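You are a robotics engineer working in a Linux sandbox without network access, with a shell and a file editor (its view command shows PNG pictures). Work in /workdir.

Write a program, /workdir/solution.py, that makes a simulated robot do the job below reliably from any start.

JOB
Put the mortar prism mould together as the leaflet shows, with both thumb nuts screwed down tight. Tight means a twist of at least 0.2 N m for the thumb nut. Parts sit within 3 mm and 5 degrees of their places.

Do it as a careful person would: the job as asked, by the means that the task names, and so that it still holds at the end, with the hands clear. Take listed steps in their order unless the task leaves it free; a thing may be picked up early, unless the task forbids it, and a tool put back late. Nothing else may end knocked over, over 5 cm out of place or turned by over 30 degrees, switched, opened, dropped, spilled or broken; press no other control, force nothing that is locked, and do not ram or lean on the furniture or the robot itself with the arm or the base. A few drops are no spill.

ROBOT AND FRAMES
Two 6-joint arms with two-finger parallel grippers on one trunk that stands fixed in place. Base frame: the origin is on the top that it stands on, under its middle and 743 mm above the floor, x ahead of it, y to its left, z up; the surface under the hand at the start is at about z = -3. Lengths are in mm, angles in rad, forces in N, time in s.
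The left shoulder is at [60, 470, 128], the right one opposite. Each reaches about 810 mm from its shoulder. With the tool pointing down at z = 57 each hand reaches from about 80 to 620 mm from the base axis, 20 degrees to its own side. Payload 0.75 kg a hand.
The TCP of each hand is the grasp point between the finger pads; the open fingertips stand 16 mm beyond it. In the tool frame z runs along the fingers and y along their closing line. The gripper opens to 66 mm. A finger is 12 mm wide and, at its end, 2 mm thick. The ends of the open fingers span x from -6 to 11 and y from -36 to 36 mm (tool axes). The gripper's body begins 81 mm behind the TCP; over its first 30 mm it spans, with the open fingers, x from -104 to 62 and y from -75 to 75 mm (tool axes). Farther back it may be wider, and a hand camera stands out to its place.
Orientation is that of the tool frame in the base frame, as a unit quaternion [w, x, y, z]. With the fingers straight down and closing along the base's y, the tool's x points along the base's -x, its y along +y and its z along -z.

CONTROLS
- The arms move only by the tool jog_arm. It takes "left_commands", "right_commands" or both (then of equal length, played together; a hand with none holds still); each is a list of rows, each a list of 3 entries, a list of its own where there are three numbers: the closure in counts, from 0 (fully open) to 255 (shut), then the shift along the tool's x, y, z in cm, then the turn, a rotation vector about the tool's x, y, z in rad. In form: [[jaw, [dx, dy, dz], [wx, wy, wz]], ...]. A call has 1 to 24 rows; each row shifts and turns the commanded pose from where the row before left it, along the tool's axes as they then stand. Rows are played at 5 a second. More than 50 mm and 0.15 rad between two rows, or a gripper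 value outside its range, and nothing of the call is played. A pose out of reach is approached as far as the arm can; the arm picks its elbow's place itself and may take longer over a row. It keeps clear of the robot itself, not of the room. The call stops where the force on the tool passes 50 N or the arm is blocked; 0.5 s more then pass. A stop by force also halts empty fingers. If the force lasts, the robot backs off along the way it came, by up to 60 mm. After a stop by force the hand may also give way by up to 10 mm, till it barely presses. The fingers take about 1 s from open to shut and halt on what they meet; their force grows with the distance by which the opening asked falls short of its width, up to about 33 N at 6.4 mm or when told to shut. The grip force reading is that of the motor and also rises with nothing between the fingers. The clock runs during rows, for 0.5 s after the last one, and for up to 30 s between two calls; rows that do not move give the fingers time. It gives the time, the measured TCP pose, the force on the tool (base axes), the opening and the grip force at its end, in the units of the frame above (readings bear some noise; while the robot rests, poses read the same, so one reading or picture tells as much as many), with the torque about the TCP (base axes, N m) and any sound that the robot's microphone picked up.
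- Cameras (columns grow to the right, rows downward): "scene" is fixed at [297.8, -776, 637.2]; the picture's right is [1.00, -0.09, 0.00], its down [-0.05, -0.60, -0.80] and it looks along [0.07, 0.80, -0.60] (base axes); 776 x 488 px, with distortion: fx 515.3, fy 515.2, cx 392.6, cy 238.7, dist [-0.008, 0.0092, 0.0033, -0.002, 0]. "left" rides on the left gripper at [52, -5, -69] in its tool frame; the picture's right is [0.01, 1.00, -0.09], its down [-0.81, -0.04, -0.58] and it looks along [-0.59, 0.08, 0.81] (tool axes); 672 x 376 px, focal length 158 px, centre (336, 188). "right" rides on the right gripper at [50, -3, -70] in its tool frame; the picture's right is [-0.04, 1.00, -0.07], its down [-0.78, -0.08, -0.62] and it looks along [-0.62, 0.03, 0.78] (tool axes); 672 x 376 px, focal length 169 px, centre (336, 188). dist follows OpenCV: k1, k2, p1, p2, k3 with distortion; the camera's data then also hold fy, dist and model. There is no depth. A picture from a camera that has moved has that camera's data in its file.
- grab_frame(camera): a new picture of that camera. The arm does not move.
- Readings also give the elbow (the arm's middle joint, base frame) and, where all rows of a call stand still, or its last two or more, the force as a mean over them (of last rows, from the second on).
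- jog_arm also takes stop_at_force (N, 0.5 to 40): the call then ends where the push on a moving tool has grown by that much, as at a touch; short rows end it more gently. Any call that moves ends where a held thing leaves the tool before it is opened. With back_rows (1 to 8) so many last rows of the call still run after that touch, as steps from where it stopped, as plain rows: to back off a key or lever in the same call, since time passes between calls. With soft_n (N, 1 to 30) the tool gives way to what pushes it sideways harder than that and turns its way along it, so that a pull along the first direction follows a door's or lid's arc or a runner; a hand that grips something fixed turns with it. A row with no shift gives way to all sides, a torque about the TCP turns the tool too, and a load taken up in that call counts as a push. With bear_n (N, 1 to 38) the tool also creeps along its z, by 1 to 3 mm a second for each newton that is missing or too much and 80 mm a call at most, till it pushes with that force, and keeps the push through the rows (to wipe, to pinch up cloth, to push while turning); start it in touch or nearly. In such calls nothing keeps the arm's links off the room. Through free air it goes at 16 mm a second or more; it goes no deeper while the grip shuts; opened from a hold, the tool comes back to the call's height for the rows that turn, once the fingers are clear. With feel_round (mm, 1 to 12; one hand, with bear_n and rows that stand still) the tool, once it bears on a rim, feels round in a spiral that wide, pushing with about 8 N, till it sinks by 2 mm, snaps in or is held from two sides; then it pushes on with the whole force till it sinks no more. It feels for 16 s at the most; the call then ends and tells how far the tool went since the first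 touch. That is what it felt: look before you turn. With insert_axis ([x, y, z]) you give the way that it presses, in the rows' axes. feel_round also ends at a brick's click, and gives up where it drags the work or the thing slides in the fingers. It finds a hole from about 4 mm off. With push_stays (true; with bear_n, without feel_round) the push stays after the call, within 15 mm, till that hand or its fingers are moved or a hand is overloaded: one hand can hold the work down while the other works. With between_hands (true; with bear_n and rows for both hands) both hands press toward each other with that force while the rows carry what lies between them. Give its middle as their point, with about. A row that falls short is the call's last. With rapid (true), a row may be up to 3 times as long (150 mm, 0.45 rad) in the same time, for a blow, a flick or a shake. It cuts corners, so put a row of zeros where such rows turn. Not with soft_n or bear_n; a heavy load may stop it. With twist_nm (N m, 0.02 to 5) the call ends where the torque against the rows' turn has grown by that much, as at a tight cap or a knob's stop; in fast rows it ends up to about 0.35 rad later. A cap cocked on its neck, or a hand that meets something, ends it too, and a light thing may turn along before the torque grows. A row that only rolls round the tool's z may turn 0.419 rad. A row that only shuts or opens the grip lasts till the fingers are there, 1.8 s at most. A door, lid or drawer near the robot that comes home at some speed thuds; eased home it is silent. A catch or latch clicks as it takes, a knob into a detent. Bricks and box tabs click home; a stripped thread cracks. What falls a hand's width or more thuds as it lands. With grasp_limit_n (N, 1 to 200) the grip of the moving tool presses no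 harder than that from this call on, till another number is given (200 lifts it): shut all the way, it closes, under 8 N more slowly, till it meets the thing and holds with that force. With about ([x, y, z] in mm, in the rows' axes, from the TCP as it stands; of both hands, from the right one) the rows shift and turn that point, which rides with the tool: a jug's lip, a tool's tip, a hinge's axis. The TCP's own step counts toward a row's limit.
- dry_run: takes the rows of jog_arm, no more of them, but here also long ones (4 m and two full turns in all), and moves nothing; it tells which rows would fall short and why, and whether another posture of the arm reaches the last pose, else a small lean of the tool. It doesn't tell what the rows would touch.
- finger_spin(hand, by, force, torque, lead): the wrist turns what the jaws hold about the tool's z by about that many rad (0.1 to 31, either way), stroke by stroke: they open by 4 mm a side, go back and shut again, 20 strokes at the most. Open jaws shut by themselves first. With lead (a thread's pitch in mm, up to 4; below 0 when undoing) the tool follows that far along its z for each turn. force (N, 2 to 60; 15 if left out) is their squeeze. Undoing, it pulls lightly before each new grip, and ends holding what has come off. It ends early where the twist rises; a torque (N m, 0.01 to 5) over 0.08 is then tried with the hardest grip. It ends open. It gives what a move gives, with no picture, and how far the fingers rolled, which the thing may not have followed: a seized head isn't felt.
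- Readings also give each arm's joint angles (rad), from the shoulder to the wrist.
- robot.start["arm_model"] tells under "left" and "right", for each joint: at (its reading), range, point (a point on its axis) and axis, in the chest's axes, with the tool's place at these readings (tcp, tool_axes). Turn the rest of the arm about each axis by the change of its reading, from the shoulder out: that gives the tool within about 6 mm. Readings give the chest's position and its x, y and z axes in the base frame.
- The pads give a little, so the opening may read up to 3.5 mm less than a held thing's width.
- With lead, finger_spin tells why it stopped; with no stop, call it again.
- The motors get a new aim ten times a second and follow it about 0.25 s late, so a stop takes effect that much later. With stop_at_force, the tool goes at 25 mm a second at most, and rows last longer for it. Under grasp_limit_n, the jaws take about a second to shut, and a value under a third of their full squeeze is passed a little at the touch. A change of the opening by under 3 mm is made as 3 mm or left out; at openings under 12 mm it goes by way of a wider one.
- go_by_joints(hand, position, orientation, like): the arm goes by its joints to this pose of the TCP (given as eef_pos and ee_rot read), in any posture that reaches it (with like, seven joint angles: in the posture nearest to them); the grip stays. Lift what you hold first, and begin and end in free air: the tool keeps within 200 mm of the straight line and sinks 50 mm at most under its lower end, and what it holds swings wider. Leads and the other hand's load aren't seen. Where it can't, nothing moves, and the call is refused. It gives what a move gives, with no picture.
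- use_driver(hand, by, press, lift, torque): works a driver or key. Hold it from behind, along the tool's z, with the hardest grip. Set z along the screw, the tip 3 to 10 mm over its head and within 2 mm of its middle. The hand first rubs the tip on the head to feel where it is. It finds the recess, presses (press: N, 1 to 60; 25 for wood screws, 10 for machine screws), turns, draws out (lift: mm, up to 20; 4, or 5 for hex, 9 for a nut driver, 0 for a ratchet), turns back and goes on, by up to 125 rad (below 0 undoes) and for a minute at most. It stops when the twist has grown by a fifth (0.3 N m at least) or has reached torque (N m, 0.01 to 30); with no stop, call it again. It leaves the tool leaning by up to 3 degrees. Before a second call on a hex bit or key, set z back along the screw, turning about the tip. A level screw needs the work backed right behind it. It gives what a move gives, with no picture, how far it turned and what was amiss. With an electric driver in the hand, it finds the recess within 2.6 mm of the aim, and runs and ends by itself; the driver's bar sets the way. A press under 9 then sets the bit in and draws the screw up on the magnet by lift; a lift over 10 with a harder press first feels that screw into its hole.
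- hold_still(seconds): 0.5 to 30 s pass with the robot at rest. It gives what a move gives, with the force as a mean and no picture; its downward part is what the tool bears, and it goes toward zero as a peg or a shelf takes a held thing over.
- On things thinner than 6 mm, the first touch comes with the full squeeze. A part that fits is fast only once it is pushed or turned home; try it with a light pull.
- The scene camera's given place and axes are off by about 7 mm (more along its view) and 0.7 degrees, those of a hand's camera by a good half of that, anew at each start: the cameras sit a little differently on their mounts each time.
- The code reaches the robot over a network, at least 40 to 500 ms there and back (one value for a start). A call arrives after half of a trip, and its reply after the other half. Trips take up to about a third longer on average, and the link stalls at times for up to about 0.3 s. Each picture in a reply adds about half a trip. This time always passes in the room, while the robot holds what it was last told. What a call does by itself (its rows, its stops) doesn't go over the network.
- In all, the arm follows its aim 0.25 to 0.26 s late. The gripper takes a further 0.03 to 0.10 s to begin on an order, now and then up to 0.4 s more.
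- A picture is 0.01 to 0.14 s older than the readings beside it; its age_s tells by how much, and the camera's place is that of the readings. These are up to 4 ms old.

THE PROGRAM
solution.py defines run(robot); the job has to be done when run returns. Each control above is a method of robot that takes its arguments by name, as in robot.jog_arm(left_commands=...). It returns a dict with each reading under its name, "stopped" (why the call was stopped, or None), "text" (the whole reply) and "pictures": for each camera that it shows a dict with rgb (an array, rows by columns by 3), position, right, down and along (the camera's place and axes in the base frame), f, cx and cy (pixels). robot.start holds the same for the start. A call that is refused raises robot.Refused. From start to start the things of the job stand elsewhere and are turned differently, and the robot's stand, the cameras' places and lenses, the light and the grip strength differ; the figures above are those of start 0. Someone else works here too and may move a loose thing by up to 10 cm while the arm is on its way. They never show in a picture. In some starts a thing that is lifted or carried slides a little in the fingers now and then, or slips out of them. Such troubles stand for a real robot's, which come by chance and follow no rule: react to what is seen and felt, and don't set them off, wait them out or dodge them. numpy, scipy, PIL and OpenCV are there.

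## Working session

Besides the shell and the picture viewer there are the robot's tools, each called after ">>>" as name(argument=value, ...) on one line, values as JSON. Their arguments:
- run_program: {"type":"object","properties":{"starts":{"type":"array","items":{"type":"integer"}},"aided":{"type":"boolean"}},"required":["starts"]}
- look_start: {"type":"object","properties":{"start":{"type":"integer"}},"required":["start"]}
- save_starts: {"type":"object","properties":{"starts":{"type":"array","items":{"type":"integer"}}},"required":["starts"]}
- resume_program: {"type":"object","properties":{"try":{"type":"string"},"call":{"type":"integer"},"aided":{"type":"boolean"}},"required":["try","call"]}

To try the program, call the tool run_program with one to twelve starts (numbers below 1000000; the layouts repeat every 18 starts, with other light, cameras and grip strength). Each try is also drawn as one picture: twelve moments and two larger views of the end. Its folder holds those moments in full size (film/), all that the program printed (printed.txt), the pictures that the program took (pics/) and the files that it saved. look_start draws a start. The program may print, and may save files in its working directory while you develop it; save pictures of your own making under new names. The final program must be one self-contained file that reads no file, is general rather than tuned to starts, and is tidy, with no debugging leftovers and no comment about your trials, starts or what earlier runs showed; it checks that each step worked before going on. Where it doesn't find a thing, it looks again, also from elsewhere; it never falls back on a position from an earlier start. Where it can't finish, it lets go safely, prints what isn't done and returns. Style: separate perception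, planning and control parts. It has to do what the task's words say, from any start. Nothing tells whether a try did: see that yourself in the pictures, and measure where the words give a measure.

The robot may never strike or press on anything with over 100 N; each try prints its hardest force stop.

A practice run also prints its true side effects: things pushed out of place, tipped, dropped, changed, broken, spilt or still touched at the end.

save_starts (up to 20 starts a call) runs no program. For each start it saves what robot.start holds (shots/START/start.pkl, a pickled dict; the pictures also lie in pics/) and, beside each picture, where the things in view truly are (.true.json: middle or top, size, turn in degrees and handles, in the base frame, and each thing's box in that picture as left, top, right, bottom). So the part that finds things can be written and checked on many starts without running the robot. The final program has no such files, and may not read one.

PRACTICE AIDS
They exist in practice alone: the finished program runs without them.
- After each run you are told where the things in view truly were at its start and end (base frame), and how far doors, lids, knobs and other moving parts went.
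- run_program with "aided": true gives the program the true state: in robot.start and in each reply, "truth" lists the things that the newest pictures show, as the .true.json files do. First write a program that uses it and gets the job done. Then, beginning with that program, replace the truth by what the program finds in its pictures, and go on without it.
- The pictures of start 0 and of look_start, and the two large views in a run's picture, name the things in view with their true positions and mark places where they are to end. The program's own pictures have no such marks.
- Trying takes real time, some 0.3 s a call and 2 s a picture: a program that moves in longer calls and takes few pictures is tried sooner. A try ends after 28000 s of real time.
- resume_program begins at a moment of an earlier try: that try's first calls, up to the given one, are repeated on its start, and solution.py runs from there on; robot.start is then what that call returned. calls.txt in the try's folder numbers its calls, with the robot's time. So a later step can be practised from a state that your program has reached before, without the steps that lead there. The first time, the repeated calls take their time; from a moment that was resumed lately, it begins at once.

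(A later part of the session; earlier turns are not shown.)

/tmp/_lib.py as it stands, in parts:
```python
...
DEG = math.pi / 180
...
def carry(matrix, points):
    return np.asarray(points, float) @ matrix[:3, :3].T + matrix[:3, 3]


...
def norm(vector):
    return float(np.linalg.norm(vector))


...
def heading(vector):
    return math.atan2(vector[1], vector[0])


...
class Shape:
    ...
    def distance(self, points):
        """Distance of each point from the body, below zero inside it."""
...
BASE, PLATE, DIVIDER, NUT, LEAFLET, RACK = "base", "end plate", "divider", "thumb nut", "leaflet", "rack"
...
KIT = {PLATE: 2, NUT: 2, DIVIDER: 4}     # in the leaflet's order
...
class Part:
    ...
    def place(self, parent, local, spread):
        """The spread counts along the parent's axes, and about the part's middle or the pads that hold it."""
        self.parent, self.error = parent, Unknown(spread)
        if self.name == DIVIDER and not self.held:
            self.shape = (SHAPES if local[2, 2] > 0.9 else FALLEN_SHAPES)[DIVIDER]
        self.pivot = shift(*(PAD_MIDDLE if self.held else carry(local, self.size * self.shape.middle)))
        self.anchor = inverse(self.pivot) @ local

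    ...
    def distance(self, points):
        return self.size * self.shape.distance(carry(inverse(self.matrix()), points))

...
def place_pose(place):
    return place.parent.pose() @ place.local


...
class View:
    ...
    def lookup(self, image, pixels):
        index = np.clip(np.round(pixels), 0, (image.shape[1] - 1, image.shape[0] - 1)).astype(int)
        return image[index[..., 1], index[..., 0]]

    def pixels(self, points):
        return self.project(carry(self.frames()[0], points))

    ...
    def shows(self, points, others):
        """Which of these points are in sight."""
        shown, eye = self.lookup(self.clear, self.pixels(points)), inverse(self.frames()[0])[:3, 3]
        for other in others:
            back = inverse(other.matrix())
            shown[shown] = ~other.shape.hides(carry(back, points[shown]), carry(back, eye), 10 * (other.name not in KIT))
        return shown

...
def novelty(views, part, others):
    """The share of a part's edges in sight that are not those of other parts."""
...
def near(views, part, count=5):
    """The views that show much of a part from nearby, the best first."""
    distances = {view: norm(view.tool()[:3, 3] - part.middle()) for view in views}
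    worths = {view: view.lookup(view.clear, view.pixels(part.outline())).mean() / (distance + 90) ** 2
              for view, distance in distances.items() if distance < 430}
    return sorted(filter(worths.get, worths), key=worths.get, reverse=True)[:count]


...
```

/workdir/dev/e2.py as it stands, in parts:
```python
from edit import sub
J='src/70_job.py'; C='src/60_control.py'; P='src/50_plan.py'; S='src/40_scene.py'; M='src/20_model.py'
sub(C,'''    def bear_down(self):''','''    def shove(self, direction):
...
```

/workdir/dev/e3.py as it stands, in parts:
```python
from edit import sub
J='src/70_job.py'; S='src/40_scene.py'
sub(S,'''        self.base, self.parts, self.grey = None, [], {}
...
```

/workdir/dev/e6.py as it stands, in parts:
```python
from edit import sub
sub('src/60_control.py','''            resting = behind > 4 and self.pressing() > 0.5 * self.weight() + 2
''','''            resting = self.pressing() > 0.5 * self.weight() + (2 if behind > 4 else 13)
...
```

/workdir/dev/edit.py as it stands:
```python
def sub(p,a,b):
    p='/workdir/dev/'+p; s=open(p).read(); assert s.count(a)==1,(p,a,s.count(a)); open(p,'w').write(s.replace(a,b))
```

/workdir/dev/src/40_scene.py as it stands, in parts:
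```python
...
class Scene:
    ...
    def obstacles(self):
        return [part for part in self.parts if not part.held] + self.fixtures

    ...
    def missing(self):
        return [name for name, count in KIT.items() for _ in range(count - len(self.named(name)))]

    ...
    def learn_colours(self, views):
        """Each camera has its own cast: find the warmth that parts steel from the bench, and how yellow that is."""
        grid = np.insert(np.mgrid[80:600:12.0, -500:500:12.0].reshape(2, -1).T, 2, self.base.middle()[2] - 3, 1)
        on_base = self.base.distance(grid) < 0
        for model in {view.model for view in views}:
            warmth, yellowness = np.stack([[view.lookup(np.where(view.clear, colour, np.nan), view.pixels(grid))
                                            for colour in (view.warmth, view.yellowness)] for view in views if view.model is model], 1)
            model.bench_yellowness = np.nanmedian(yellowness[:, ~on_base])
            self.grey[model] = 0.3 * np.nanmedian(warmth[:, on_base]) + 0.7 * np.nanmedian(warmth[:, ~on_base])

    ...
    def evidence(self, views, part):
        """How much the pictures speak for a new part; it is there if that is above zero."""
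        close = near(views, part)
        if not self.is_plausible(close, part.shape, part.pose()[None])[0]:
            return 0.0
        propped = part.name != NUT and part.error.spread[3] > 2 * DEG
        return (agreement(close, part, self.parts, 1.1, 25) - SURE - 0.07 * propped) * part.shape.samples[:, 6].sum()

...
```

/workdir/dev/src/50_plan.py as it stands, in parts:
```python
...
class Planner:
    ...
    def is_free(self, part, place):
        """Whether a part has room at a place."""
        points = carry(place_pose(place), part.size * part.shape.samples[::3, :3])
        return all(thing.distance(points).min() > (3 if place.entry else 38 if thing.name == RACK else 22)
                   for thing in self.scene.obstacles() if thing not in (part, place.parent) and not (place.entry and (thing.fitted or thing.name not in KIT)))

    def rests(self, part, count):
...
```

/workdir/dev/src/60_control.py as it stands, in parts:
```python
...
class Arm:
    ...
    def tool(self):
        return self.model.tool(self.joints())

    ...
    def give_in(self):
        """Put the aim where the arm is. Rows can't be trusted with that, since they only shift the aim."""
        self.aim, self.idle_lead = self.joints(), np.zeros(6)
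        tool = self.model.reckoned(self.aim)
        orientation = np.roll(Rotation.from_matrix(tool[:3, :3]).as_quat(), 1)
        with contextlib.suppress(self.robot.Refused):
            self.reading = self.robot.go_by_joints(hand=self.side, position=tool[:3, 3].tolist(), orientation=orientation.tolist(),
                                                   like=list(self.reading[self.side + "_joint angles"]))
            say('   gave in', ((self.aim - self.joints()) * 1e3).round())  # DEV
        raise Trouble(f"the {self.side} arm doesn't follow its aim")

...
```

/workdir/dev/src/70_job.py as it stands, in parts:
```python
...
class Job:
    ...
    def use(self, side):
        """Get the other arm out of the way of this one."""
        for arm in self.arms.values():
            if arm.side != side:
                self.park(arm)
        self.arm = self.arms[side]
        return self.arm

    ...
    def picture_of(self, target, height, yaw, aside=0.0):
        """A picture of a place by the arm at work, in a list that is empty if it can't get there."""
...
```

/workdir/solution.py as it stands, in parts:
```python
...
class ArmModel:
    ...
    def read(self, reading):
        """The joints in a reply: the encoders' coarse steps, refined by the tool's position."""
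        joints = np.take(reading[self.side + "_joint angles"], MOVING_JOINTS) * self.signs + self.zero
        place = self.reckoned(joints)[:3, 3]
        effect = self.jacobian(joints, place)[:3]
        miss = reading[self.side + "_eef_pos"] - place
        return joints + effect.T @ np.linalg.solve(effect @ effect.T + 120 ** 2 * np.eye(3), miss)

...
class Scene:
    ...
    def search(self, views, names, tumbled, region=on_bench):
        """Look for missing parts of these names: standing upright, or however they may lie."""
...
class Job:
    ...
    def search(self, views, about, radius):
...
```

```bash
cd /workdir/dev; sed -n 1,260p src/70_job.py
```

```text
# ======================================================================================
# The job
# ======================================================================================

MOST_TROUBLES = 25
FRESH_LOOK = 8                                         # after so many troubles, the whole bench is looked over anew
MOST_MISSES = 3                                        # before a part is set down and taken anew
HOME = {PLATE: 3.2, DIVIDER: 7.0, NUT: NUT_RISE}       # a part that rests less high over its seat is in it
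OUTWARD = 0.8                                          # so set, the end plates leave their play to the dividers
TIGHT = 0.26                                           # N m beyond the wrist's friction


def is_tight(torques):
    """The readings scatter: it takes two that are high enough, or one that is well so."""
    return sum(int(torque > TIGHT) + int(torque > 1.3 * TIGHT) for torque in torques) > 1


class Job:
    def __init__(self, robot):
        self.robot = robot  # DEV
        self.arms = {side: Arm(robot, side) for side in ("left", "right")}
        self.scene = Scene()
        self.planner = Planner(self.scene, {side: arm.model for side, arm in self.arms.items()})
        self.arm = self.arms["left"]         # the one at work
        self.move = None                     # by which it holds its load
        self.misses = 0                      # how often that load didn't go in
        self.finger_sightings = []
        self.failures = (Trouble, robot.Refused, ValueError)

    # ---- getting about

    def travel(self, arm, joints):
        others = [self.scene.hand(other.tool(), other.opening()) for other in self.arms.values() if other is not arm]
        for posture in self.planner.path(arm.model, arm.joints(), joints, arm.opening(), arm.load, others):
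            arm.swing(posture)
            say('       swung', arm.side, posture, fmt(six(arm.tool())))  # DEV

    def park(self, arm):
        joints = arm.model.solve(shift(290, math.copysign(540, arm.model.shoulder[1]), 210) @ down())
        if joint_distance(arm.joints(), joints) > 40:
            self.travel(arm, joints)

    def use(self, side):
        """Get the other arm out of the way of this one."""
        for arm in self.arms.values():
            if arm.side != side:
                self.park(arm)
        self.arm = self.arms[side]
        return self.arm

    def over(self, tool):
        return before(tool, self.planner.headroom(self.arm.model, tool))

    def go_to(self, tool):
        self.arm.model.forget_drift()
        self.travel(self.arm, self.arm.model.joints_for(tool))

    def rise(self, carefully):
        top = self.over(self.arm.tool())
        self.arm.lift(carefully)
        self.arm.slide(top)

    # ---- looking

    def picture_of(self, target, height, yaw, aside=0.0):
        """A picture of a place by the arm at work, in a list that is empty if it can't get there."""
        joints = self.planner.viewpoint(self.arm.model, np.array(target, float), height, yaw, aside)
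        if joints is None:
            return []
        if not self.arm.load:
            self.arm.choose_opening(FULL_OPENING)
        self.travel(self.arm, joints)
        return [self.arm.picture()]

    def views_of(self, target, height, yaws):
        """Look at a place with the arm that holds something, or else the nearer one."""
        if not self.arm.load and abs(target[1]) > 40:
            self.use("left" if target[1] > 0 else "right")
        return [self.arm.view_of(picture) for yaw in yaws for picture in self.picture_of(target, height, yaw, 70)]

    def survey(self, variation):
        """Look over the whole bench with both hands; find the arms' errors and all things."""
        scene, pictures = self.scene, defaultdict(list)
        for (side, sign), (x, y, height, yaw) in itertools.product((("left", 1), ("right", -1)), SURVEY):
            pictures[self.use(side)] += self.picture_of((x, sign * y, 0), height + 30 * abs(variation), sign * yaw + variation / 2)
        self.finger_sightings = self.finger_sightings or [fit_mount(arm.model, pictures[arm], arm.opening()) for arm in pictures]
        views = [arm.view_of(picture) for arm in pictures for picture in pictures[arm]]
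        for arm in self.arms.values():
            if arm.load:
                self.use(arm.side)
        scene.establish(views, self.finger_sightings)
        self.hunt(views, np.mean([part.middle() for part in scene.parts if not part.held] or [(300, 0, 0)], 0))

    def hunt(self, views, about):
        """Look for missing parts from ever more places, till all are found."""
        scene, places = self.scene, []
        for radius in (200, 300, 450, 800):
            if scene.stale or not scene.missing():
                return
            for yaws in ((-1.5, 0.1), (0.8, -0.8), (-0.1, 1.5)):
                places.append(scene.least_seen(views, about, places))
                views += self.views_of(places[-1], 210, yaws)
            self.search(views, about, radius)
        if scene.missing():
            scene.stale = True
            raise Trouble("a part isn't to be found")

    def search(self, views, about, radius):
        scene = self.scene
        scene.review(views)
        if scene.missing() and not scene.stale:
            scene.search(views, (PLATE, DIVIDER), False)
            for names in ((PLATE, DIVIDER), (NUT,)):
                scene.search(views, names, True, partial(near_on_bench, about, radius))
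            scene.review(views)
        for view in views[-4:]: note('around', view, scene)  # DEV

    def look_around(self, about, height=225):
        """Bring what is known up to date round a place."""
        if self.scene.stale:
            return
        about = np.r_[about[:2], 10]
        views = self.views_of(about, height, (-2.3, -0.8, 0.4, 1.9))
        self.search(views, about, 220)
        self.hunt(views, about)

    def see_load(self):
        """Look how the load lies in the hand now."""
        view, part = self.arm.look(), self.arm.load
        was = part.pose()  # DEV
        if part.name == DIVIDER and self.move.kind != EDGEWISE:
            self.misses += 2 * (abs(self.scene.follow_end(view, part, False)) > 6)
            self.scene.refit([view], part)
        else:
            self.scene.follow_slide(view, part)
        note('load', view, self.scene, '%.2f' % agreement([view], part, self.scene.parts), fmt(difference(part.pose(), was)), self.arm.opening())  # DEV
        return view

    def take_bearings(self, views):
        """Find how the hand stands to the mould."""
        base = self.scene.base
        base.place(base.parent, base.local(), PLAY[BASE])
        mark = self.scene.refit(views, base)
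        note('bearings', views[-1], self.scene, '%.2f' % mark, fmt(base.error.value), fmt(self.arm.model.drift.value))  # DEV
        if mark < 0.3:
            raise Trouble("the base isn't where it was")

    # ---- handling

    def reach(self, move):
        """Bring the open fingers round a part, looking at it on the way."""
        arm, part, views = self.arms[move.side], move.part, []
        self.arm, self.move = arm, move
        arm.choose_opening(approach_opening(part, move.kind))
        start = self.over(part.pose() @ move.grasp)
        self.go_to(self.planner.outlook(arm.model, start, part) if part.name == DIVIDER and not is_rolled(start) else start)
        for height, across, within in ((34, 3.0, 4.0), (0, 0.9, 1.5)):
            views.append(arm.look())
            if part.fitted:
                self.take_bearings(views)
            mark = self.scene.refit(views, part)
            note('pick', views[-1], self.scene, '%.2f' % mark, fmt(part.error.value), fmt(arm.model.drift.value))  # DEV
            if mark < SEEN:
                raise Trouble(f"the {part.name} isn't where it was")
            if height and part.name != NUT:
                self.scene.refit_lengthwise(views, part)
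            goal = before(part.pose() @ move.grasp, height)
            if is_rolled(goal) or (height and norm((goal - arm.tool())[:2, 3]) > 12):
                arm.slide(goal, 5.0)
            if arm.settle(goal, across=across, within=within) > 7:
                raise Trouble(f"the fingers don't get down to the {part.name}")

    def grip(self, part):
        self.arm.set_opening(0)
        if not self.has_hold(part):
            raise Trouble(f"the fingers missed the {part.name}")

    def has_hold(self, part):
        return abs(self.arm.opening() - grip_width(part, self.move.kind)) < 3.7

    def take(self, move):
        part = move.part
        self.reach(move)
        self.grip(part)
        say('   closed', self.arm.opening(), grip_width(part, move.kind), fmt(difference(part.pose() @ move.grasp, self.arm.tool())))  # DEV
        offset = difference(inverse(self.arm.tool()) @ part.pose() @ move.grasp, np.eye(4))
        self.arm.load, self.misses = part, 0
        part.place(self.arm.model, twist(offset * (1, 0, 1, 0, 1, 0)) @ inverse(move.grasp), IN_HAND)

    def pick(self, move):
        arm = self.use(move.side)
        move.part.tries += 1
        self.take(move)
        arm.drag(self.planner.drawn_in(arm.model, arm.tool(), move.part))
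        self.rise(16 if move.part.name == DIVIDER else 8)
        self.see_load()

    def draw_out(self, part):
        """A part that the fingers can't get round is drawn into the open under their tips, and then looked for."""
        self.scene.parts.remove(part)
        side, tool, way = self.planner.way_out(part)
        say('DRAW OUT', part.name, self.robot.n, side, tool[:3, 3], way[:3, 3])  # DEV
        arm = self.use(side)
        arm.choose_opening(3)
        self.go_to(self.over(tool))
        arm.settle(shift(z=-10) @ tool, across=2.0)
        arm.slide(way @ arm.tool(), 5.0)
        self.rise(6)
        self.look_around(arm.tool()[:3, 3])

    def hand_over(self):
        """A part that was picked up lying goes to the other hand, which can stand it up."""
        giver, part, held, bench = self.arm, self.arm.load, self.move, self.scene.bench
        self.misses += 1
        joints, move = self.planner.meeting(giver.model, part)
        say('MEET', self.robot.n, joints, fmt(six(giver.model.tool(joints))), move.kind, move.grasp[:3, 3])  # DEV
        self.travel(giver, joints)
        self.see_load()
        in_hand = part.pose()
        part.place(bench, inverse(bench.pose()) @ giver.tool() @ in_hand, LOOSE)
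        try:
            self.take(move)
        except Trouble:
            part.place(giver.model, in_hand, IN_HAND)
            self.arm, self.move = giver, held
            self.withdraw(self.arms[move.side])
            raise
        self.misses = MOST_MISSES
        self.withdraw(giver)
        self.see_load()

    def withdraw(self, arm):
        """Take a hand away from the part that the other one holds."""
        arm.load = None
        arm.set_opening(arm.opening() + 8)
        arm.slide(arm.tool() @ shift(z=-LOW_HOVER), 6.0)
        self.park(arm)

    def lower(self, place):
        """Tells whether the load came to rest in the place. Each miss casts doubt on its height in the fingers."""
        part, seat = self.arm.load, place_pose(place)
        if part.name == DIVIDER and place.entry:
            return self.lower_into_grooves(place)
        home = HOME[part.name] * part.size if place.entry else max(10.0, 4.0 * self.misses)
        return self.arm.insert(seat @ shift(OUTWARD * (part.name == PLATE)), part.pose(), place.entry, home) < home

    def lower_into_grooves(self, place):
        """An end that catches tips the divider in the fingers. That isn't felt, so the camera looks for it."""
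        arm, part = self.arm, self.arm.load
        for depth in (4, 10, math.inf):
            left = arm.insert(place_pose(place), part.pose(), place.entry, HOME[DIVIDER], depth, guided=depth > 10)
            if left < HOME[DIVIDER]:
                return True
            if drop := self.scene.follow_end(arm.look(), part, True):
                part.place(arm.model, part.pose() @ shift(math.copysign(1.7, drop * part.pose()[0, 0])), SIDEWAYS)
            if drop or left > place.entry - depth:
                return False

    def put(self, place):
        """Lower the load into a place, and keep hold of it."""
```

```bash
cd /workdir/dev; sed -n 261,500p src/70_job.py; cat devhooks.py devrun.py
```

```text
        arm, part = self.arm, self.arm.load
        self.go_to(self.over(place_pose(place) @ inverse(part.pose())))
        for heights in ((22, 8), (8,), (8,)):
            views = []
            for height in heights:
                arm.settle(shift(z=place.entry + height) @ place_pose(place), part.pose(), across=2.0, within=0.3 * height)
                views.append(self.see_load())
                if place.parent is self.scene.base:
                    self.take_bearings(views)
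            if self.lower(place):
                say('   inserted %.1f' % arm.miss(place_pose(place), part.pose())[0])  # DEV
                return
            say('   not inserted %.1f' % arm.miss(place_pose(place), part.pose())[0])  # DEV
            arm.lift(place_pose(place)[2, 3] + place.entry + 6 - carry(arm.tool(), part.outline())[:, 2].min(), part.pose())
            self.misses += 1
            if self.misses >= MOST_MISSES or not place.entry:
                break
        raise Trouble(f"the {part.name} doesn't go into its place")

    def release(self, place):
        """Count the load as standing in a place from now on."""
        part, self.arm.load = self.arm.load, None
        height = (self.arm.tool() @ part.pose() - place_pose(place))[2, 3] * (part.name == NUT and place.entry > 0)
        part.place(place.parent, shift(z=height) @ place.local, FLAT)
        part.tries = 0
        self.scene.register(part)

    def let_go(self, part):
        """Open the fingers, rise, and see that the part stays where it is."""
        scene, seat = self.scene, part.seat
        self.arm.set_opening(approach_opening(part, self.move.kind))
        self.rise(6)
        view = self.arm.look()
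        if part.fitted:
            self.take_bearings([view])
        mark = agreement([view], part, scene.parts) if part.fitted else scene.refit([view], part)
        say('   left %.2f' % mark, fmt(part.error.value), truth_of(self, part))  # DEV
        scene.register(part)
        if mark < SEEN or part.seat != seat:
            raise Trouble(f"the {part.name} didn't stay where it was put")

    def turn_nut(self, start, end, stride, friction):
        """One stroke. It ends where the nut holds against it, and then gives the torques of the last strides."""
        torques = []
        for angle in np.linspace(start, end, 1 + math.ceil((end - start) / stride))[1:]:
            torque = self.arm.roll(angle) - friction
            say('     turn %.1f torque %.2f' % (angle, torque), self.arm.reading[self.arm.side + '_eef_pos'], self.arm.reading[self.arm.side + '_ft_force'], self.arm.opening())  # DEV
            torques = (torques + [torque]) * bool(torque > TIGHT / 2)
            if len(torques) > 2 or is_tight(torques):
                break
        return torques

    def screw(self, nut):
        """Turn the nut between the fingers down its stud, stroke by stroke, till it is tight.

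        Near the end the strides are short, since pads that slip for long walk off the head.
        """
        arm, seat = self.arm, seats(self.scene.base, NUT)[nut.seat]
        attitude, start, end = self.planner.stroke(arm.model, nut)
        rubbing = 0.5 * math.sin(lean(attitude))           # N m with which leaning pads rub on the head
        say('   stroke', start, end, 'tilt %.1f' % (180 - lean(attitude) / DEG))  # DEV
        over_wall = carry(self.scene.base.matrix(), (0, 0, WALL_HEIGHT))[2] + 15.5
        frictions, unseen, stalls = [], math.inf, 0
        for turned in np.arange(0, 12 * 2 * math.pi, end - start):
            arm.set_opening(approach_opening(nut) - 5)
            if (sag := over_wall - arm.tool()[2, 3]) > 0:
                arm.lift(sag)
            frictions.append(arm.roll(start))
            if unseen > 4:
                self.take_bearings([arm.look()])
                unseen = 0.0
                say('     height %.1f' % height_over(nut, seat), truth_of(self, nut))  # DEV
            height = np.clip(height_over(nut, seat), 0, 8)
            head = carry(place_pose(seat), (0, 0, height + nut.size * (NUT_TOP + HEAD_BOTTOM) / 2))
            arm.settle(shift(*head) @ attitude, shift(z=9 - 0.7 * height), across=0.7)
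            self.grip(nut)
            if turned < 10:
                arm.bear_down()
            say('     over wall %.1f' % (arm.tool()[2, 3] - over_wall))  # DEV
            torques = self.turn_nut(start, end, 3.0 if height > 3.5 and turned < 20 else 0.25, np.median(frictions) + rubbing)
            unseen, stalls = unseen + end - start, (stalls + 1) * bool(torques)
            if height < 4 and (is_tight(torques) or stalls > 4):
                nut.tight = True
                return
            if stalls > 4:
                break
        raise Trouble("the thumb nut doesn't get tight")

    # ---- the order of the work

    def first_move(self, part, goals):
        """The cheapest way to begin with a part, if need be by standing it up: its cost and moves.

        One that lies on the bench waits for those that stand, since they may be in the fingers' way.
        """
        planner, place = self.planner, resting_place(part)
        holds = planner.holds(part, place)
        if part.name != NUT and not holds:
            cost, moves = planner.easiest(part, place, EDGEWISE)
            return cost + 5 * MOVE_COST * (self.scene.ground(part) is self.scene.bench), moves
        return planner.route(part, holds, goals) if goals else planner.easiest(part, place)

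    def fetch(self, name):
        """Pick up that loose part of this name which has the easiest way to a seat, or else what blocks the seats."""
        scene = self.scene
        routes = [self.first_move(part, scene.free_seats(name)) for part in scene.loose(name)]
        if not any(moves for _, moves in routes):
            routes += [self.first_move(part, []) for other in KIT for part in scene.loose(other)
                       if scene.base.distance(part.outline()).min() < 3]
        _, moves = min(routes, key=lambda route: route[0])
        part = moves[0].part if moves else scene.loose(name)[0]
        say('ROUTE', name, self.robot.n, part.middle(), [(m.side, m.kind, place_pose(m.place)[:3, 3].round()) for m in moves])  # DEV
        if moves and part.tries < MOST_MISSES:
            self.pick(moves[0])
        else:
            self.draw_out(part)

    def deliver(self, direct=True):
        """Take the load to its seat or to a stop on the way there; failing that, set it aside."""
        planner, (side, kind, part, grasp, origin) = self.planner, self.move
        slip, holds = part.pose() @ grasp, {(side, kind): (0.0, grasp)}
        direct = (direct and part.name == self.undone()[0] and self.misses < MOST_MISSES
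                  and norm(slip[:3, 3]) < 18 and norm(rotation_vector(slip)) < 15 * DEG)
        moves = (planner.route(part, holds, self.scene.free_seats(part.name), direct)[1]
                 or planner.route(part, holds, planner.rests(part, 40))[1])
        if not moves and kind != EDGEWISE:
            raise Trouble(f"there is no place for the {part.name}")
        place = moves[0].place if moves else origin
        say('DELIVER', part.name, self.robot.n, [(m.side, m.kind, place_pose(m.place)[:3, 3].round()) for m in moves])  # DEV
        self.put(place)
        self.release(place)
        if part.name == NUT and part.fitted:
            self.screw(part)
        self.let_go(part)

    def tighten(self, nut):
        _, moves = self.planner.easiest(nut, Place(nut.parent, nut.local(), STUD_TOP))
        if not moves:
            raise Trouble("no hand can reach the thumb nut")
        self.use(moves[0].side)
        self.reach(moves[0])
        self.screw(nut)
        self.let_go(nut)

    def slack_nuts(self):
        return [nut for nut in self.scene.named(NUT) if nut.fitted and not nut.tight]

    def undone(self):
        """The parts that aren't yet as the leaflet shows, in its order."""
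        return [name for name, count in KIT.items()
                for _ in range(count - sum(part.fitted and (part.tight or name != NUT) for part in self.scene.named(name)))]

    def step(self):
        if self.arm.load and self.move.kind == EDGEWISE and self.misses < MOST_MISSES:
            self.hand_over()
        elif self.arm.load:
            self.deliver()
        elif self.undone()[0] == NUT and self.slack_nuts():
            self.tighten(self.slack_nuts()[0])
        else:
            self.fetch(self.undone()[0])

    def back_off(self, keep_load):
        """After trouble, get the hand clear; a load that isn't kept is set down right there. Gives that place."""
        arm, place = self.arm, self.arm.tool()[:3, 3]
        load, arm.load = arm.load, None
        self.scene.parts = [part for part in self.scene.parts if part is not load]
        arm.play([arm.joints() + arm.idle_lead] * 5)
        if load and self.has_hold(load) and keep_load:
            arm.load = load
            self.scene.parts.append(load)
        elif load and self.has_hold(load):
            arm.model.strength -= 0.5 * (arm.model.burden(arm.joints(), load.weight) > -0.5)
            height = carry(arm.tool(), load.outline())[:, 2].min() - self.scene.bench.height.value[0]
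            arm.settle(shift(z=-height) @ arm.tool(), across=5.0)
        if not arm.load and arm.jaw == SHUT and arm.opening() > 3:
            arm.set_opening(arm.opening() + 12)
        if place[2] < 110:
            self.rise(6)
        return place

    def work(self):
        """Go on step by step, and look again after each trouble. Tells whether the job is done."""
        scene, mishaps, in_a_row, surveyed_at = self.scene, self.planner.mishaps, 0, 0
        for _ in range(200):
            try:
                if in_a_row:
                    self.look_around(self.back_off(in_a_row < 2))
                in_a_row = 0
                save(self, 'step')  # DEV
                if scene.stale or (len(mishaps) >= surveyed_at + FRESH_LOOK and not self.arm.load):
                    surveyed_at = len(mishaps)
                    self.survey(math.sin(2.0 * surveyed_at))
                    report(self)  # DEV
                elif self.undone():
                    self.step()
                else:
                    self.look_around(scene.base.middle(), 250)
                    if not (self.undone() or scene.stale):
                        return True
            except self.failures as trouble:
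                print(f"Trouble: {trouble}.")
                say('TROUBLE', self.robot.n, trouble, '' if isinstance(trouble, Trouble) else __import__('traceback').format_exc()); report(self)  # DEV
                mishaps.append(self.arm.tool())
                in_a_row += 1
                if len(mishaps) > MOST_TROUBLES:
                    break
        return False

    def set_load_aside(self):
        self.back_off(True)
        if self.arm.load:
            self.deliver(False)

    def stand_back(self):
        """Set down what is still held, and take both hands away."""
        for step in (self.set_load_aside, partial(self.back_off, False), *(partial(self.park, arm) for arm in self.arms.values())):
            try:
                step()
            except self.failures as trouble:
                print(f"Trouble: {trouble}.")


def run(robot):
    job = Job(robot)
    done = job.work()
    job.stand_back()
    print("The mould is put together." if done else "Not done: " + ", ".join(job.undone() or ["the last check"]) + ".")
# ---- development only ----
import pickle, time, builtins
np.set_printoptions(suppress=True, linewidth=200, precision=2)
_out = open('out.txt', 'w')
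def say(*a):
    builtins.print(*a, file=_out, flush=True)
def fmt(six):
    return '[' + ' '.join('%.1f' % v for v in six[:3]) + ' | ' + ' '.join('%.2f' % (v / DEG) for v in six[3:]) + ']'
def six(T): return np.r_[T[:3, 3], rotation_vector(T)]
def draw(view, parts, name=None, z=2):
    im = cv2.resize(np.ascontiguousarray(view.rgb[:, :, ::-1]).astype(np.uint8), None, fx=z, fy=z, interpolation=cv2.INTER_CUBIC)
    for part in parts:
        if part.held and part.parent is not view.model: continue
        _, px, n, tr = view.visible_edges(part, parts)
        if not len(px): continue
        o, c = view.find_edges(px, n, 2.5, part.shape.brass)
        for u, ok in zip(px, (abs(o) < .8) & (c > .3)):
            cv2.circle(im, tuple((((u + .5) * z - .5) * 16).round().astype(int)), 12, (0, 255, 0) if ok else (0, 0, 255), -1, cv2.LINE_AA, 4)
    if name: cv2.imwrite(name + '.jpg', im, [cv2.IMWRITE_JPEG_QUALITY, 90])
    return im
class Spy:
    def __init__(s, robot): s._r = robot; s.start = robot.start; s.Refused = robot.Refused; s.n = 0; s.log = []; s.t = 0; s.last = robot.start
    def __getattr__(s, name):
        def call(**k):
            r = getattr(s._r, name)(**k); s.n += 1; s.last = r; s.t = r.get('t', s.t); s.log.append((name, k, r))
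            extra = [l for l in r['text'].split('\n') if not l.startswith(('left_', 'right_', 'chest', 't:', 'taken', 'right joints', 'left joints', 'truth'))]
            if r['stopped'] or extra: say('   #%d' % s.n, name, r['stopped'], extra)
            return r
        return call
    def dump(s): pickle.dump((s.start, s.log), open('log.pkl', 'wb'))
_count = itertools.count()
def note(tag, view, scene, *a):
    n = next(_count); say('  [%03d]' % n, tag, *a); draw(view, scene.parts, 'v%03d_%s' % (n, tag))
def _truth(job):
    if 'truth' not in job.robot.start: return []
    return job.robot.grab_frame(camera='scene').get('truth', [])
def truth_of(job, part):
    T = [t for t in job.robot.last.get('truth', []) if t['name'].endswith(part.name)]
    if not T: return ''
    t = min(T, key=lambda t: norm(part.middle() - t['centre'])); return (t['centre'], t['yaw'], t['tilt'])
def report(job):
    for t in _truth(job):
        ps = [p for p in job.scene.parts if t['name'].endswith(p.name) and not p.held]
        d = min([norm(carry(p.matrix(), {BASE: (0, 0, 2), PLATE: (-8.6, 0, 20)}.get(p.name, p.shape.middle)) - t['centre']) for p in ps] + [999])
        if d > 11 and t['name'] != 'leaflet': say('   truth differs %.0f' % d, t['name'], t['centre'], t['yaw'], t['tilt'])
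class _P(pickle.Pickler):
    def persistent_id(s, o):
        if isinstance(o, type) and globals().get(o.__name__) is o and o.__module__ == Job.__module__: return o.__name__
        if isinstance(o, Spy): return 'robot'
        if isinstance(o, Shape):
            if o is FALLEN_SHAPES[DIVIDER]: return 'fallen'
            for k, v in SHAPES.items():
                if v is o: return 'shape:' + k
def save(job, tag):
    fs = job.finger_sightings, job.failures; job.finger_sightings = []; job.failures = ()
    with open('job_%04d.pkl' % job.robot.n, 'wb') as f: _P(f).dump(job)
    job.finger_sightings, job.failures = fs; say('SAVED', job.robot.n, 't=%.0f' % job.robot.t, 'real %.0f' % (time.time() - _t0))
def restore(path, robot):
    class U(pickle.Unpickler):
        def persistent_load(s, k): return robot if k == 'robot' else FALLEN_SHAPES[DIVIDER] if k == 'fallen' else SHAPES[k[6:]] if k.startswith('shape:') else globals()[k]
    return U(open(path, 'rb')).load()
_t0 = time.time(); RESUME = '/workdir/runs/044_start127/job_0105.pkl'; MOST_TROUBLES = 12
def run(robot):
    robot = Spy(robot); resume = robot.start['t'] > 1
    try:
        job = restore(RESUME, robot) if resume else Job(robot)
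        if resume:
            robot.n = int(RESUME[-8:-4])
            for a in job.arms.values(): a.model.__dict__.setdefault('strength', 11.3); a.model.__dict__.setdefault('half_view', 1.15)
            for p in job.scene.parts: p.__dict__.setdefault('tries', 0)
            job.failures = (Trouble, robot.Refused, ValueError); job.scene.__dict__.setdefault('stale', False); job.planner.mishaps = []
        done = job.work(); job.stand_back()
        say('END', done, job.undone(), robot.n, robot.t, 'real %.0f' % (time.time() - _t0)); print('END', done, job.undone())
    except Exception:
        import traceback; say(traceback.format_exc()); raise
    finally: robot.dump()
```

```bash
cd /workdir/dev; cat > final.sh <<'EOF'
#!/bin/bash
cd /workdir/dev; cat src/*.py | grep -v '# DEV' > /tmp/final.py
python3 - <<'PY'
import re
s = open('/tmp/final.py').read()
s = re.sub(r'\n+(# =====+\n# [^\n]*\n# =====+\n)', r'\n\n\n\1', s)
s = re.sub(r'\n{4,}', '\n\n\n', s)
s = re.sub(r'(\n    [^\n]*)\n\n(?=[A-Za-z#])', r'\1\n\n\n', s)
open('/workdir/solution.py', 'w').write(s.rstrip('\n') + '\n')
PY
python3 -m py_compile ../solution.py && python3 lint.py ../solution.py
EOF
chmod +x final.sh
cat > lint.py <<'EOF'
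import ast, sys, builtins, re, symtable, collections
src = open(sys.argv[1]).read(); tree = ast.parse(src)
top = symtable.symtable(src, 'x', 'exec'); G = {s.get_name() for s in top.get_symbols() if s.is_assigned() or s.is_imported() or s.is_namespace()}
def walk(t):
    for s in t.get_symbols():
        if s.is_global() and s.is_referenced() and s.get_name() not in G and not hasattr(builtins, s.get_name()): print('undefined', s.get_name(), t.get_name())
    for c in t.get_children(): walk(c)
walk(top)
loads = collections.Counter(n.id for n in ast.walk(tree) if isinstance(n, ast.Name) and isinstance(n.ctx, ast.Load))
attrs = collections.Counter(n.attr for n in ast.walk(tree) if isinstance(n, ast.Attribute) and isinstance(n.ctx, ast.Load))
print('unused globals', [g for g in G if not loads[g]])
for f in ast.walk(tree):
    if isinstance(f, ast.ClassDef):
        for m in f.body:
            if isinstance(m, ast.FunctionDef) and not attrs[m.name] and m.name != '__init__': print('unused method', f.name, m.name)
    if isinstance(f, ast.FunctionDef):
        st = {n.id for n in ast.walk(f) if isinstance(n, ast.Name) and isinstance(n.ctx, ast.Store)} | {a.arg for a in f.args.args}
        ld = {n.id for n in ast.walk(f) if isinstance(n, ast.Name) and isinstance(n.ctx, ast.Load)}
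        u = st - ld - {'_', 'self'}
        if u: print('unused local', f.name, u)
print('unused attrs', {n.attr for n in ast.walk(tree) if isinstance(n, ast.Attribute) and isinstance(n.ctx, ast.Store)} - set(attrs))
L = src.split('\n'); print(len(L), 'lines; over 130:', [(i + 1, len(l)) for i, l in enumerate(L) if len(l) > 130])
print('words', [(i + 1, l.strip()[:60]) for i, l in enumerate(L) if re.search(r'DEV|\bsay\(|\bnote\(|\bopen\(|pickle|truth\b|self\.robot\.n\b', l)])
EOF
./final.sh
```

```text
unused globals []
unused attrs set()
2413 lines; over 130: [(1198, 135), (1265, 134), (1316, 134), (1415, 131), (1463, 132), (1540, 158), (1788, 131), (2029, 131), (2401, 131)]
words [(365, '"""One arm\'s kinematics, with the errors that lie between it')]
```

```bash
cd /workdir/dev; for n in 1198 1265 1316 1415 1463 1540 1788 2029 2401; do sed -n ${n}p ../solution.py; done; grep -E 'SAVED|ROUTE|DELIVER|TROUBLE' ../runs/048_start150/out.txt | cut -c1-110 | head -70
```

```text
                                            for colour in (view.warmth, view.yellowness)] for view in views if view.model is model], 1)
            if part.name in self.missing() and self.evidence(views, part) > 0 and novelty(near(views, part), part, self.parts) > 0.55:
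        seen = sum(view.shows(grid, things) * (260 / (np.linalg.norm(grid - view.tool()[:3, 3], axis=1) + 90)) ** 3 for view in views)
            yaws = [(heading(where[2]) + (half + roll) * DEG, (roll / 10) ** 2) for half in (0, 180) for roll in range(-18, 19, 9)]
        return sum(2.5 * math.exp(-norm((tool - other)[:2, 3]) / 30 - norm((tool - other)[:3, :3]) / 0.4) for other in self.mishaps)
                   for thing in self.scene.obstacles() if thing not in (part, place.parent) and not (place.entry and (thing.fitted or thing.name not in KIT)))
            self.reading = self.robot.go_by_joints(hand=self.side, position=tool[:3, 3].tolist(), orientation=orientation.tolist(),
            pictures[self.use(side)] += self.picture_of((x, sign * y, 0), height + 30 * abs(variation), sign * yaw + variation / 2)
        for step in (self.set_load_aside, partial(self.back_off, False), *(partial(self.park, arm) for arm in self.arms.values())):
SAVED 0 t=0 real 0
SAVED 44 t=105 real 344
ROUTE end plate 44 [ 188.21 -278.01   14.88] [('right', (1, -10), array([291.,  11.,   5.]))]
SAVED 62 t=163 real 391
DELIVER end plate 62 [('right', (1, -10), array([291.,  11.,   5.]))]
SAVED 94 t=203 real 436
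ROUTE end plate 94 [ 334.37 -419.15   15.67] [('right', (1, 20), array([491., -62.,   6.]))]
SAVED 112 t=228 real 461
DELIVER end plate 112 [('right', (1, 20), array([491., -62.,   6.]))]
SAVED 144 t=274 real 511
ROUTE thumb nut 144 [246.87 337.95   3.13] [('left', -45, array([125.,  93.,  -8.])), ('left', 0, array([291.,
SAVED 163 t=320 real 598
DELIVER thumb nut 163 [('left', -45, array([125.,  93.,  -8.])), ('left', 0, array([291.,  12.,  10.]))]
SAVED 185 t=360 real 650
ROUTE thumb nut 185 [123.69  92.21  16.02] [('left', 0, array([291.,  12.,  10.]))]
SAVED 203 t=394 real 690
DELIVER thumb nut 203 [('left', 0, array([291.,  12.,  10.]))]
SAVED 405 t=655 real 969
ROUTE thumb nut 405 [433.29 360.89   3.23] [('left', -60, array([234.,  59.,  -8.])), ('right', 20, array([491
SAVED 434 t=699 real 1009
DELIVER thumb nut 434 [('left', -60, array([234.,  59.,  -8.])), ('right', 20, array([491., -60.,  10.]))]
SAVED 459 t=742 real 1058
ROUTE thumb nut 459 [234.23  56.84  16.02] [('right', 20, array([491., -60.,  10.]))]
SAVED 487 t=796 real 1102
DELIVER thumb nut 487 [('right', 20, array([491., -60.,  10.]))]
TROUBLE 489 the right arm was stopped in row 1 (right hand): the held thing left the tool; the commanded pose 
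SAVED 501 t=844 real 1150
ROUTE thumb nut 501 [217.55  63.41   3.23] [('left', -60, array([125., -77.,  -8.])), ('right', 10, array([491
SAVED 520 t=889 real 1190
DELIVER thumb nut 520 [('left', -60, array([125., -77.,  -8.])), ('right', 10, array([491., -60.,  11.]))]
SAVED 546 t=930 real 1240
ROUTE thumb nut 546 [124.27 -78.16  16.02] [('right', 10, array([491., -60.,  11.]))]
SAVED 567 t=971 real 1280
DELIVER thumb nut 567 [('right', 10, array([491., -60.,  11.]))]
SAVED 783 t=1250 real 1612
ROUTE divider 783 [323.32 277.46  18.68] [('left', (0, 20), array([415.,  43.,   6.]))]
SAVED 805 t=1284 real 1638
DELIVER divider 805 [('left', (0, 20), array([415.,  43.,   6.]))]
SAVED 901 t=1405 real 1791
ROUTE divider 901 [324.72 233.75  18.92] [('left', (0, 20), array([397.,  -2.,   6.]))]
SAVED 922 t=1436 real 1816
DELIVER divider 922 [('left', (0, 20), array([397.,  -2.,   6.]))]
SAVED 963 t=1490 real 1882
ROUTE divider 963 [326.13 189.93  19.15] [('left', (0, 30), array([381., -46.,   6.]))]
SAVED 984 t=1520 real 1907
DELIVER divider 984 [('left', (0, 30), array([381., -46.,   6.]))]
SAVED 1023 t=1574 real 1977
ROUTE divider 1023 [327.46 145.92  19.63] [('left', (0, 40), array([365., -91.,   6.]))]
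SAVED 1042 t=1598 real 1998
DELIVER divider 1042 [('left', (0, 40), array([365., -91.,   6.]))]
TROUBLE 1087 the left arm doesn't follow its aim 
SAVED 1103 t=1679 real 2088
DELIVER divider 1103 [('left', (0, 40), array([180., -87.,  -8.])), ('right', (0, 10), array([367., -92.,   6.
SAVED 1125 t=1710 real 2115
ROUTE divider 1125 [181.03 -89.49  10.55] [('right', (0, 10), array([367., -92.,   6.]))]
TROUBLE 1144 the right arm was stopped in row 5 (right hand): the held thing left the tool; the commanded pose
SAVED 1158 t=1772 real 2161
ROUTE divider 1158 [181.61 -91.37  10.55] [('right', (0, 20), array([366., -92.,   7.]))]
SAVED 1178 t=1802 real 2183
DELIVER divider 1178 [('right', (0, 20), array([366., -92.,   7.]))]
SAVED 1210 t=1839 real 2232
```

```bash
cd /workdir/dev; cat > /tmp/e.py <<'EOF'
from edit import sub
sub('src/40_scene.py', """            warmth, yellowness = np.stack([[view.lookup(np.where(view.clear, colour, np.nan), view.pixels(grid))
                                            for colour in (view.warmth, view.yellowness)] for view in views if view.model is model], 1)
""", """            warmth, yellowness = np.stack([[view.lookup(np.where(view.clear, colour, np.nan), view.pixels(grid))
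                                            for colour in (view.warmth, view.yellowness)]
                                           for view in views if view.model is model], 1)
""")
sub('src/40_scene.py', """            if part.name in self.missing() and self.evidence(views, part) > 0 and novelty(near(views, part), part, self.parts) > 0.55:
""", """            if (part.name in self.missing() and self.evidence(views, part) > 0
                    and novelty(near(views, part), part, self.parts) > 0.55):
""")
sub('src/40_scene.py', """        seen = sum(view.shows(grid, things) * (260 / (np.linalg.norm(grid - view.tool()[:3, 3], axis=1) + 90)) ** 3 for view in views)
""", """        seen = sum(view.shows(grid, things) * (260 / (np.linalg.norm(grid - view.tool()[:3, 3], axis=1) + 90)) ** 3
                   for view in views)
""")
sub('src/50_plan.py', """            yaws = [(heading(where[2]) + (half + roll) * DEG, (roll / 10) ** 2) for half in (0, 180) for roll in range(-18, 19, 9)]
""", """            yaws = [(heading(where[2]) + (half + roll) * DEG, (roll / 10) ** 2)
                    for half in (0, 180) for roll in range(-18, 19, 9)]
""")
sub('src/50_plan.py', """        return sum(2.5 * math.exp(-norm((tool - other)[:2, 3]) / 30 - norm((tool - other)[:3, :3]) / 0.4) for other in self.mishaps)
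""", """        return sum(2.5 * math.exp(-norm((tool - other)[:2, 3]) / 30 - norm((tool - other)[:3, :3]) / 0.4)
                   for other in self.mishaps)
""")
sub('src/50_plan.py', """        \"\"\"Whether a part has room at a place.\"\"\"
        points = carry(place_pose(place), part.size * part.shape.samples[::3, :3])
        return all(thing.distance(points).min() > (3 if place.entry else 38 if thing.name == RACK else 22)
                   for thing in self.scene.obstacles() if thing not in (part, place.parent) and not (place.entry and (thing.fitted or thing.name not in KIT)))
""", """        \"\"\"Whether a part has room at a place. In a seat, only loose parts can be in its way.\"\"\"
        points = carry(place_pose(place), part.size * part.shape.samples[::3, :3])
        things = [thing for thing in self.scene.obstacles() if thing not in (part, place.parent)]
        if place.entry:
            return all(thing.distance(points).min() > 3 for thing in things if thing.name in KIT and not thing.fitted)
        return all(thing.distance(points).min() > (38 if thing.name == RACK else 22) for thing in things)
""")
sub('src/60_control.py', """        orientation = np.roll(Rotation.from_matrix(tool[:3, :3]).as_quat(), 1)
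        with contextlib.suppress(self.robot.Refused):
            self.reading = self.robot.go_by_joints(hand=self.side, position=tool[:3, 3].tolist(), orientation=orientation.tolist(),
""", """        orientation = np.roll(Rotation.from_matrix(tool[:3, :3]).as_quat(), 1).tolist()
        with contextlib.suppress(self.robot.Refused):
            self.reading = self.robot.go_by_joints(hand=self.side, position=tool[:3, 3].tolist(), orientation=orientation,
""")
sub('src/70_job.py', """            pictures[self.use(side)] += self.picture_of((x, sign * y, 0), height + 30 * abs(variation), sign * yaw + variation / 2)
""", """            arm = self.use(side)
            pictures[arm] += self.picture_of((x, sign * y, 0), height + 30 * abs(variation), sign * yaw + variation / 2)
""")
sub('src/70_job.py', """        for step in (self.set_load_aside, partial(self.back_off, False), *(partial(self.park, arm) for arm in self.arms.values())):
""", """        parking = [partial(self.park, arm) for arm in self.arms.values()]
        for step in (self.set_load_aside, partial(self.back_off, False), *parking):
""")
sub('devrun.py', "044_start127/job_0105.pkl", "048_start150/job_0963.pkl")
sub('devrun.py', "job.scene.__dict__.setdefault('stale', False)", "job.scene.stale = True")
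EOF
PYTHONPATH=. python3 /tmp/e.py; ./build.sh devhooks.py devrun.py
```

```text
(no output)
```

>>> resume_program(try="048_start150", call=963)

```text
start 150: the program ran to its end; ended at 2097 s after 340 calls; force stops 1, the hardest at 50 N; side effects: none; picture: runs/049_start150/film.png
truly, at the start (base frame, mm): mould base middle [389.0, -25.0, 10.0], turned -20.0 degrees; end plate middle [193.0, -268.0, 14.0], turned 61.0 degrees; end plate middle [332.0, -429.0, 14.0], turned -103.0 degrees; mould divider middle [322.0, 276.0, 22.0], turned 2.0 degrees; mould divider middle [323.0, 232.0, 22.0], turned 2.0 degrees; mould divider middle [325.0, 189.0, 22.0], turned 2.0 degrees; mould divider middle [326.0, 145.0, 22.0], turned 2.0 degrees; thumb nut middle [245.0, 337.0, 7.0], turned 140.0 degrees; thumb nut middle [431.0, 360.0, 7.0], turned -163.0 degrees; leaflet middle [686.0, -170.0, 119.0], turned -79.0 degrees
truly, at the end (base frame, mm): mould base middle [389.0, -24.0, 10.0], turned -20.0 degrees; end plate middle [297.0, 9.0, 27.0], turned 160.0 degrees; end plate middle [481.0, -58.0, 27.0], turned -19.0 degrees; mould divider middle [413.0, 43.0, 27.0], turned 160.0 degrees; mould divider middle [397.0, -2.0, 27.0], turned 160.0 degrees; mould divider middle [381.0, -47.0, 27.0], turned 160.0 degrees; mould divider middle [365.0, -91.0, 27.0], turned -20.0 degrees; thumb nut middle [290.0, 11.0, 38.0], turned 145.0 degrees; thumb nut middle [489.0, -60.0, 38.0], turned -89.0 degrees
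Trouble: the divider doesn't go into its place.
Trouble: the left arm was stopped in row 6 (left hand): the force on the tool passed its limit at 50 N (the readings are from after the stop); the commanded pose is now the measured one.
Trouble: the right arm was stopped in row 5 (right hand): the held thing left the tool; the commanded pose is now the measured one.
END True []
```

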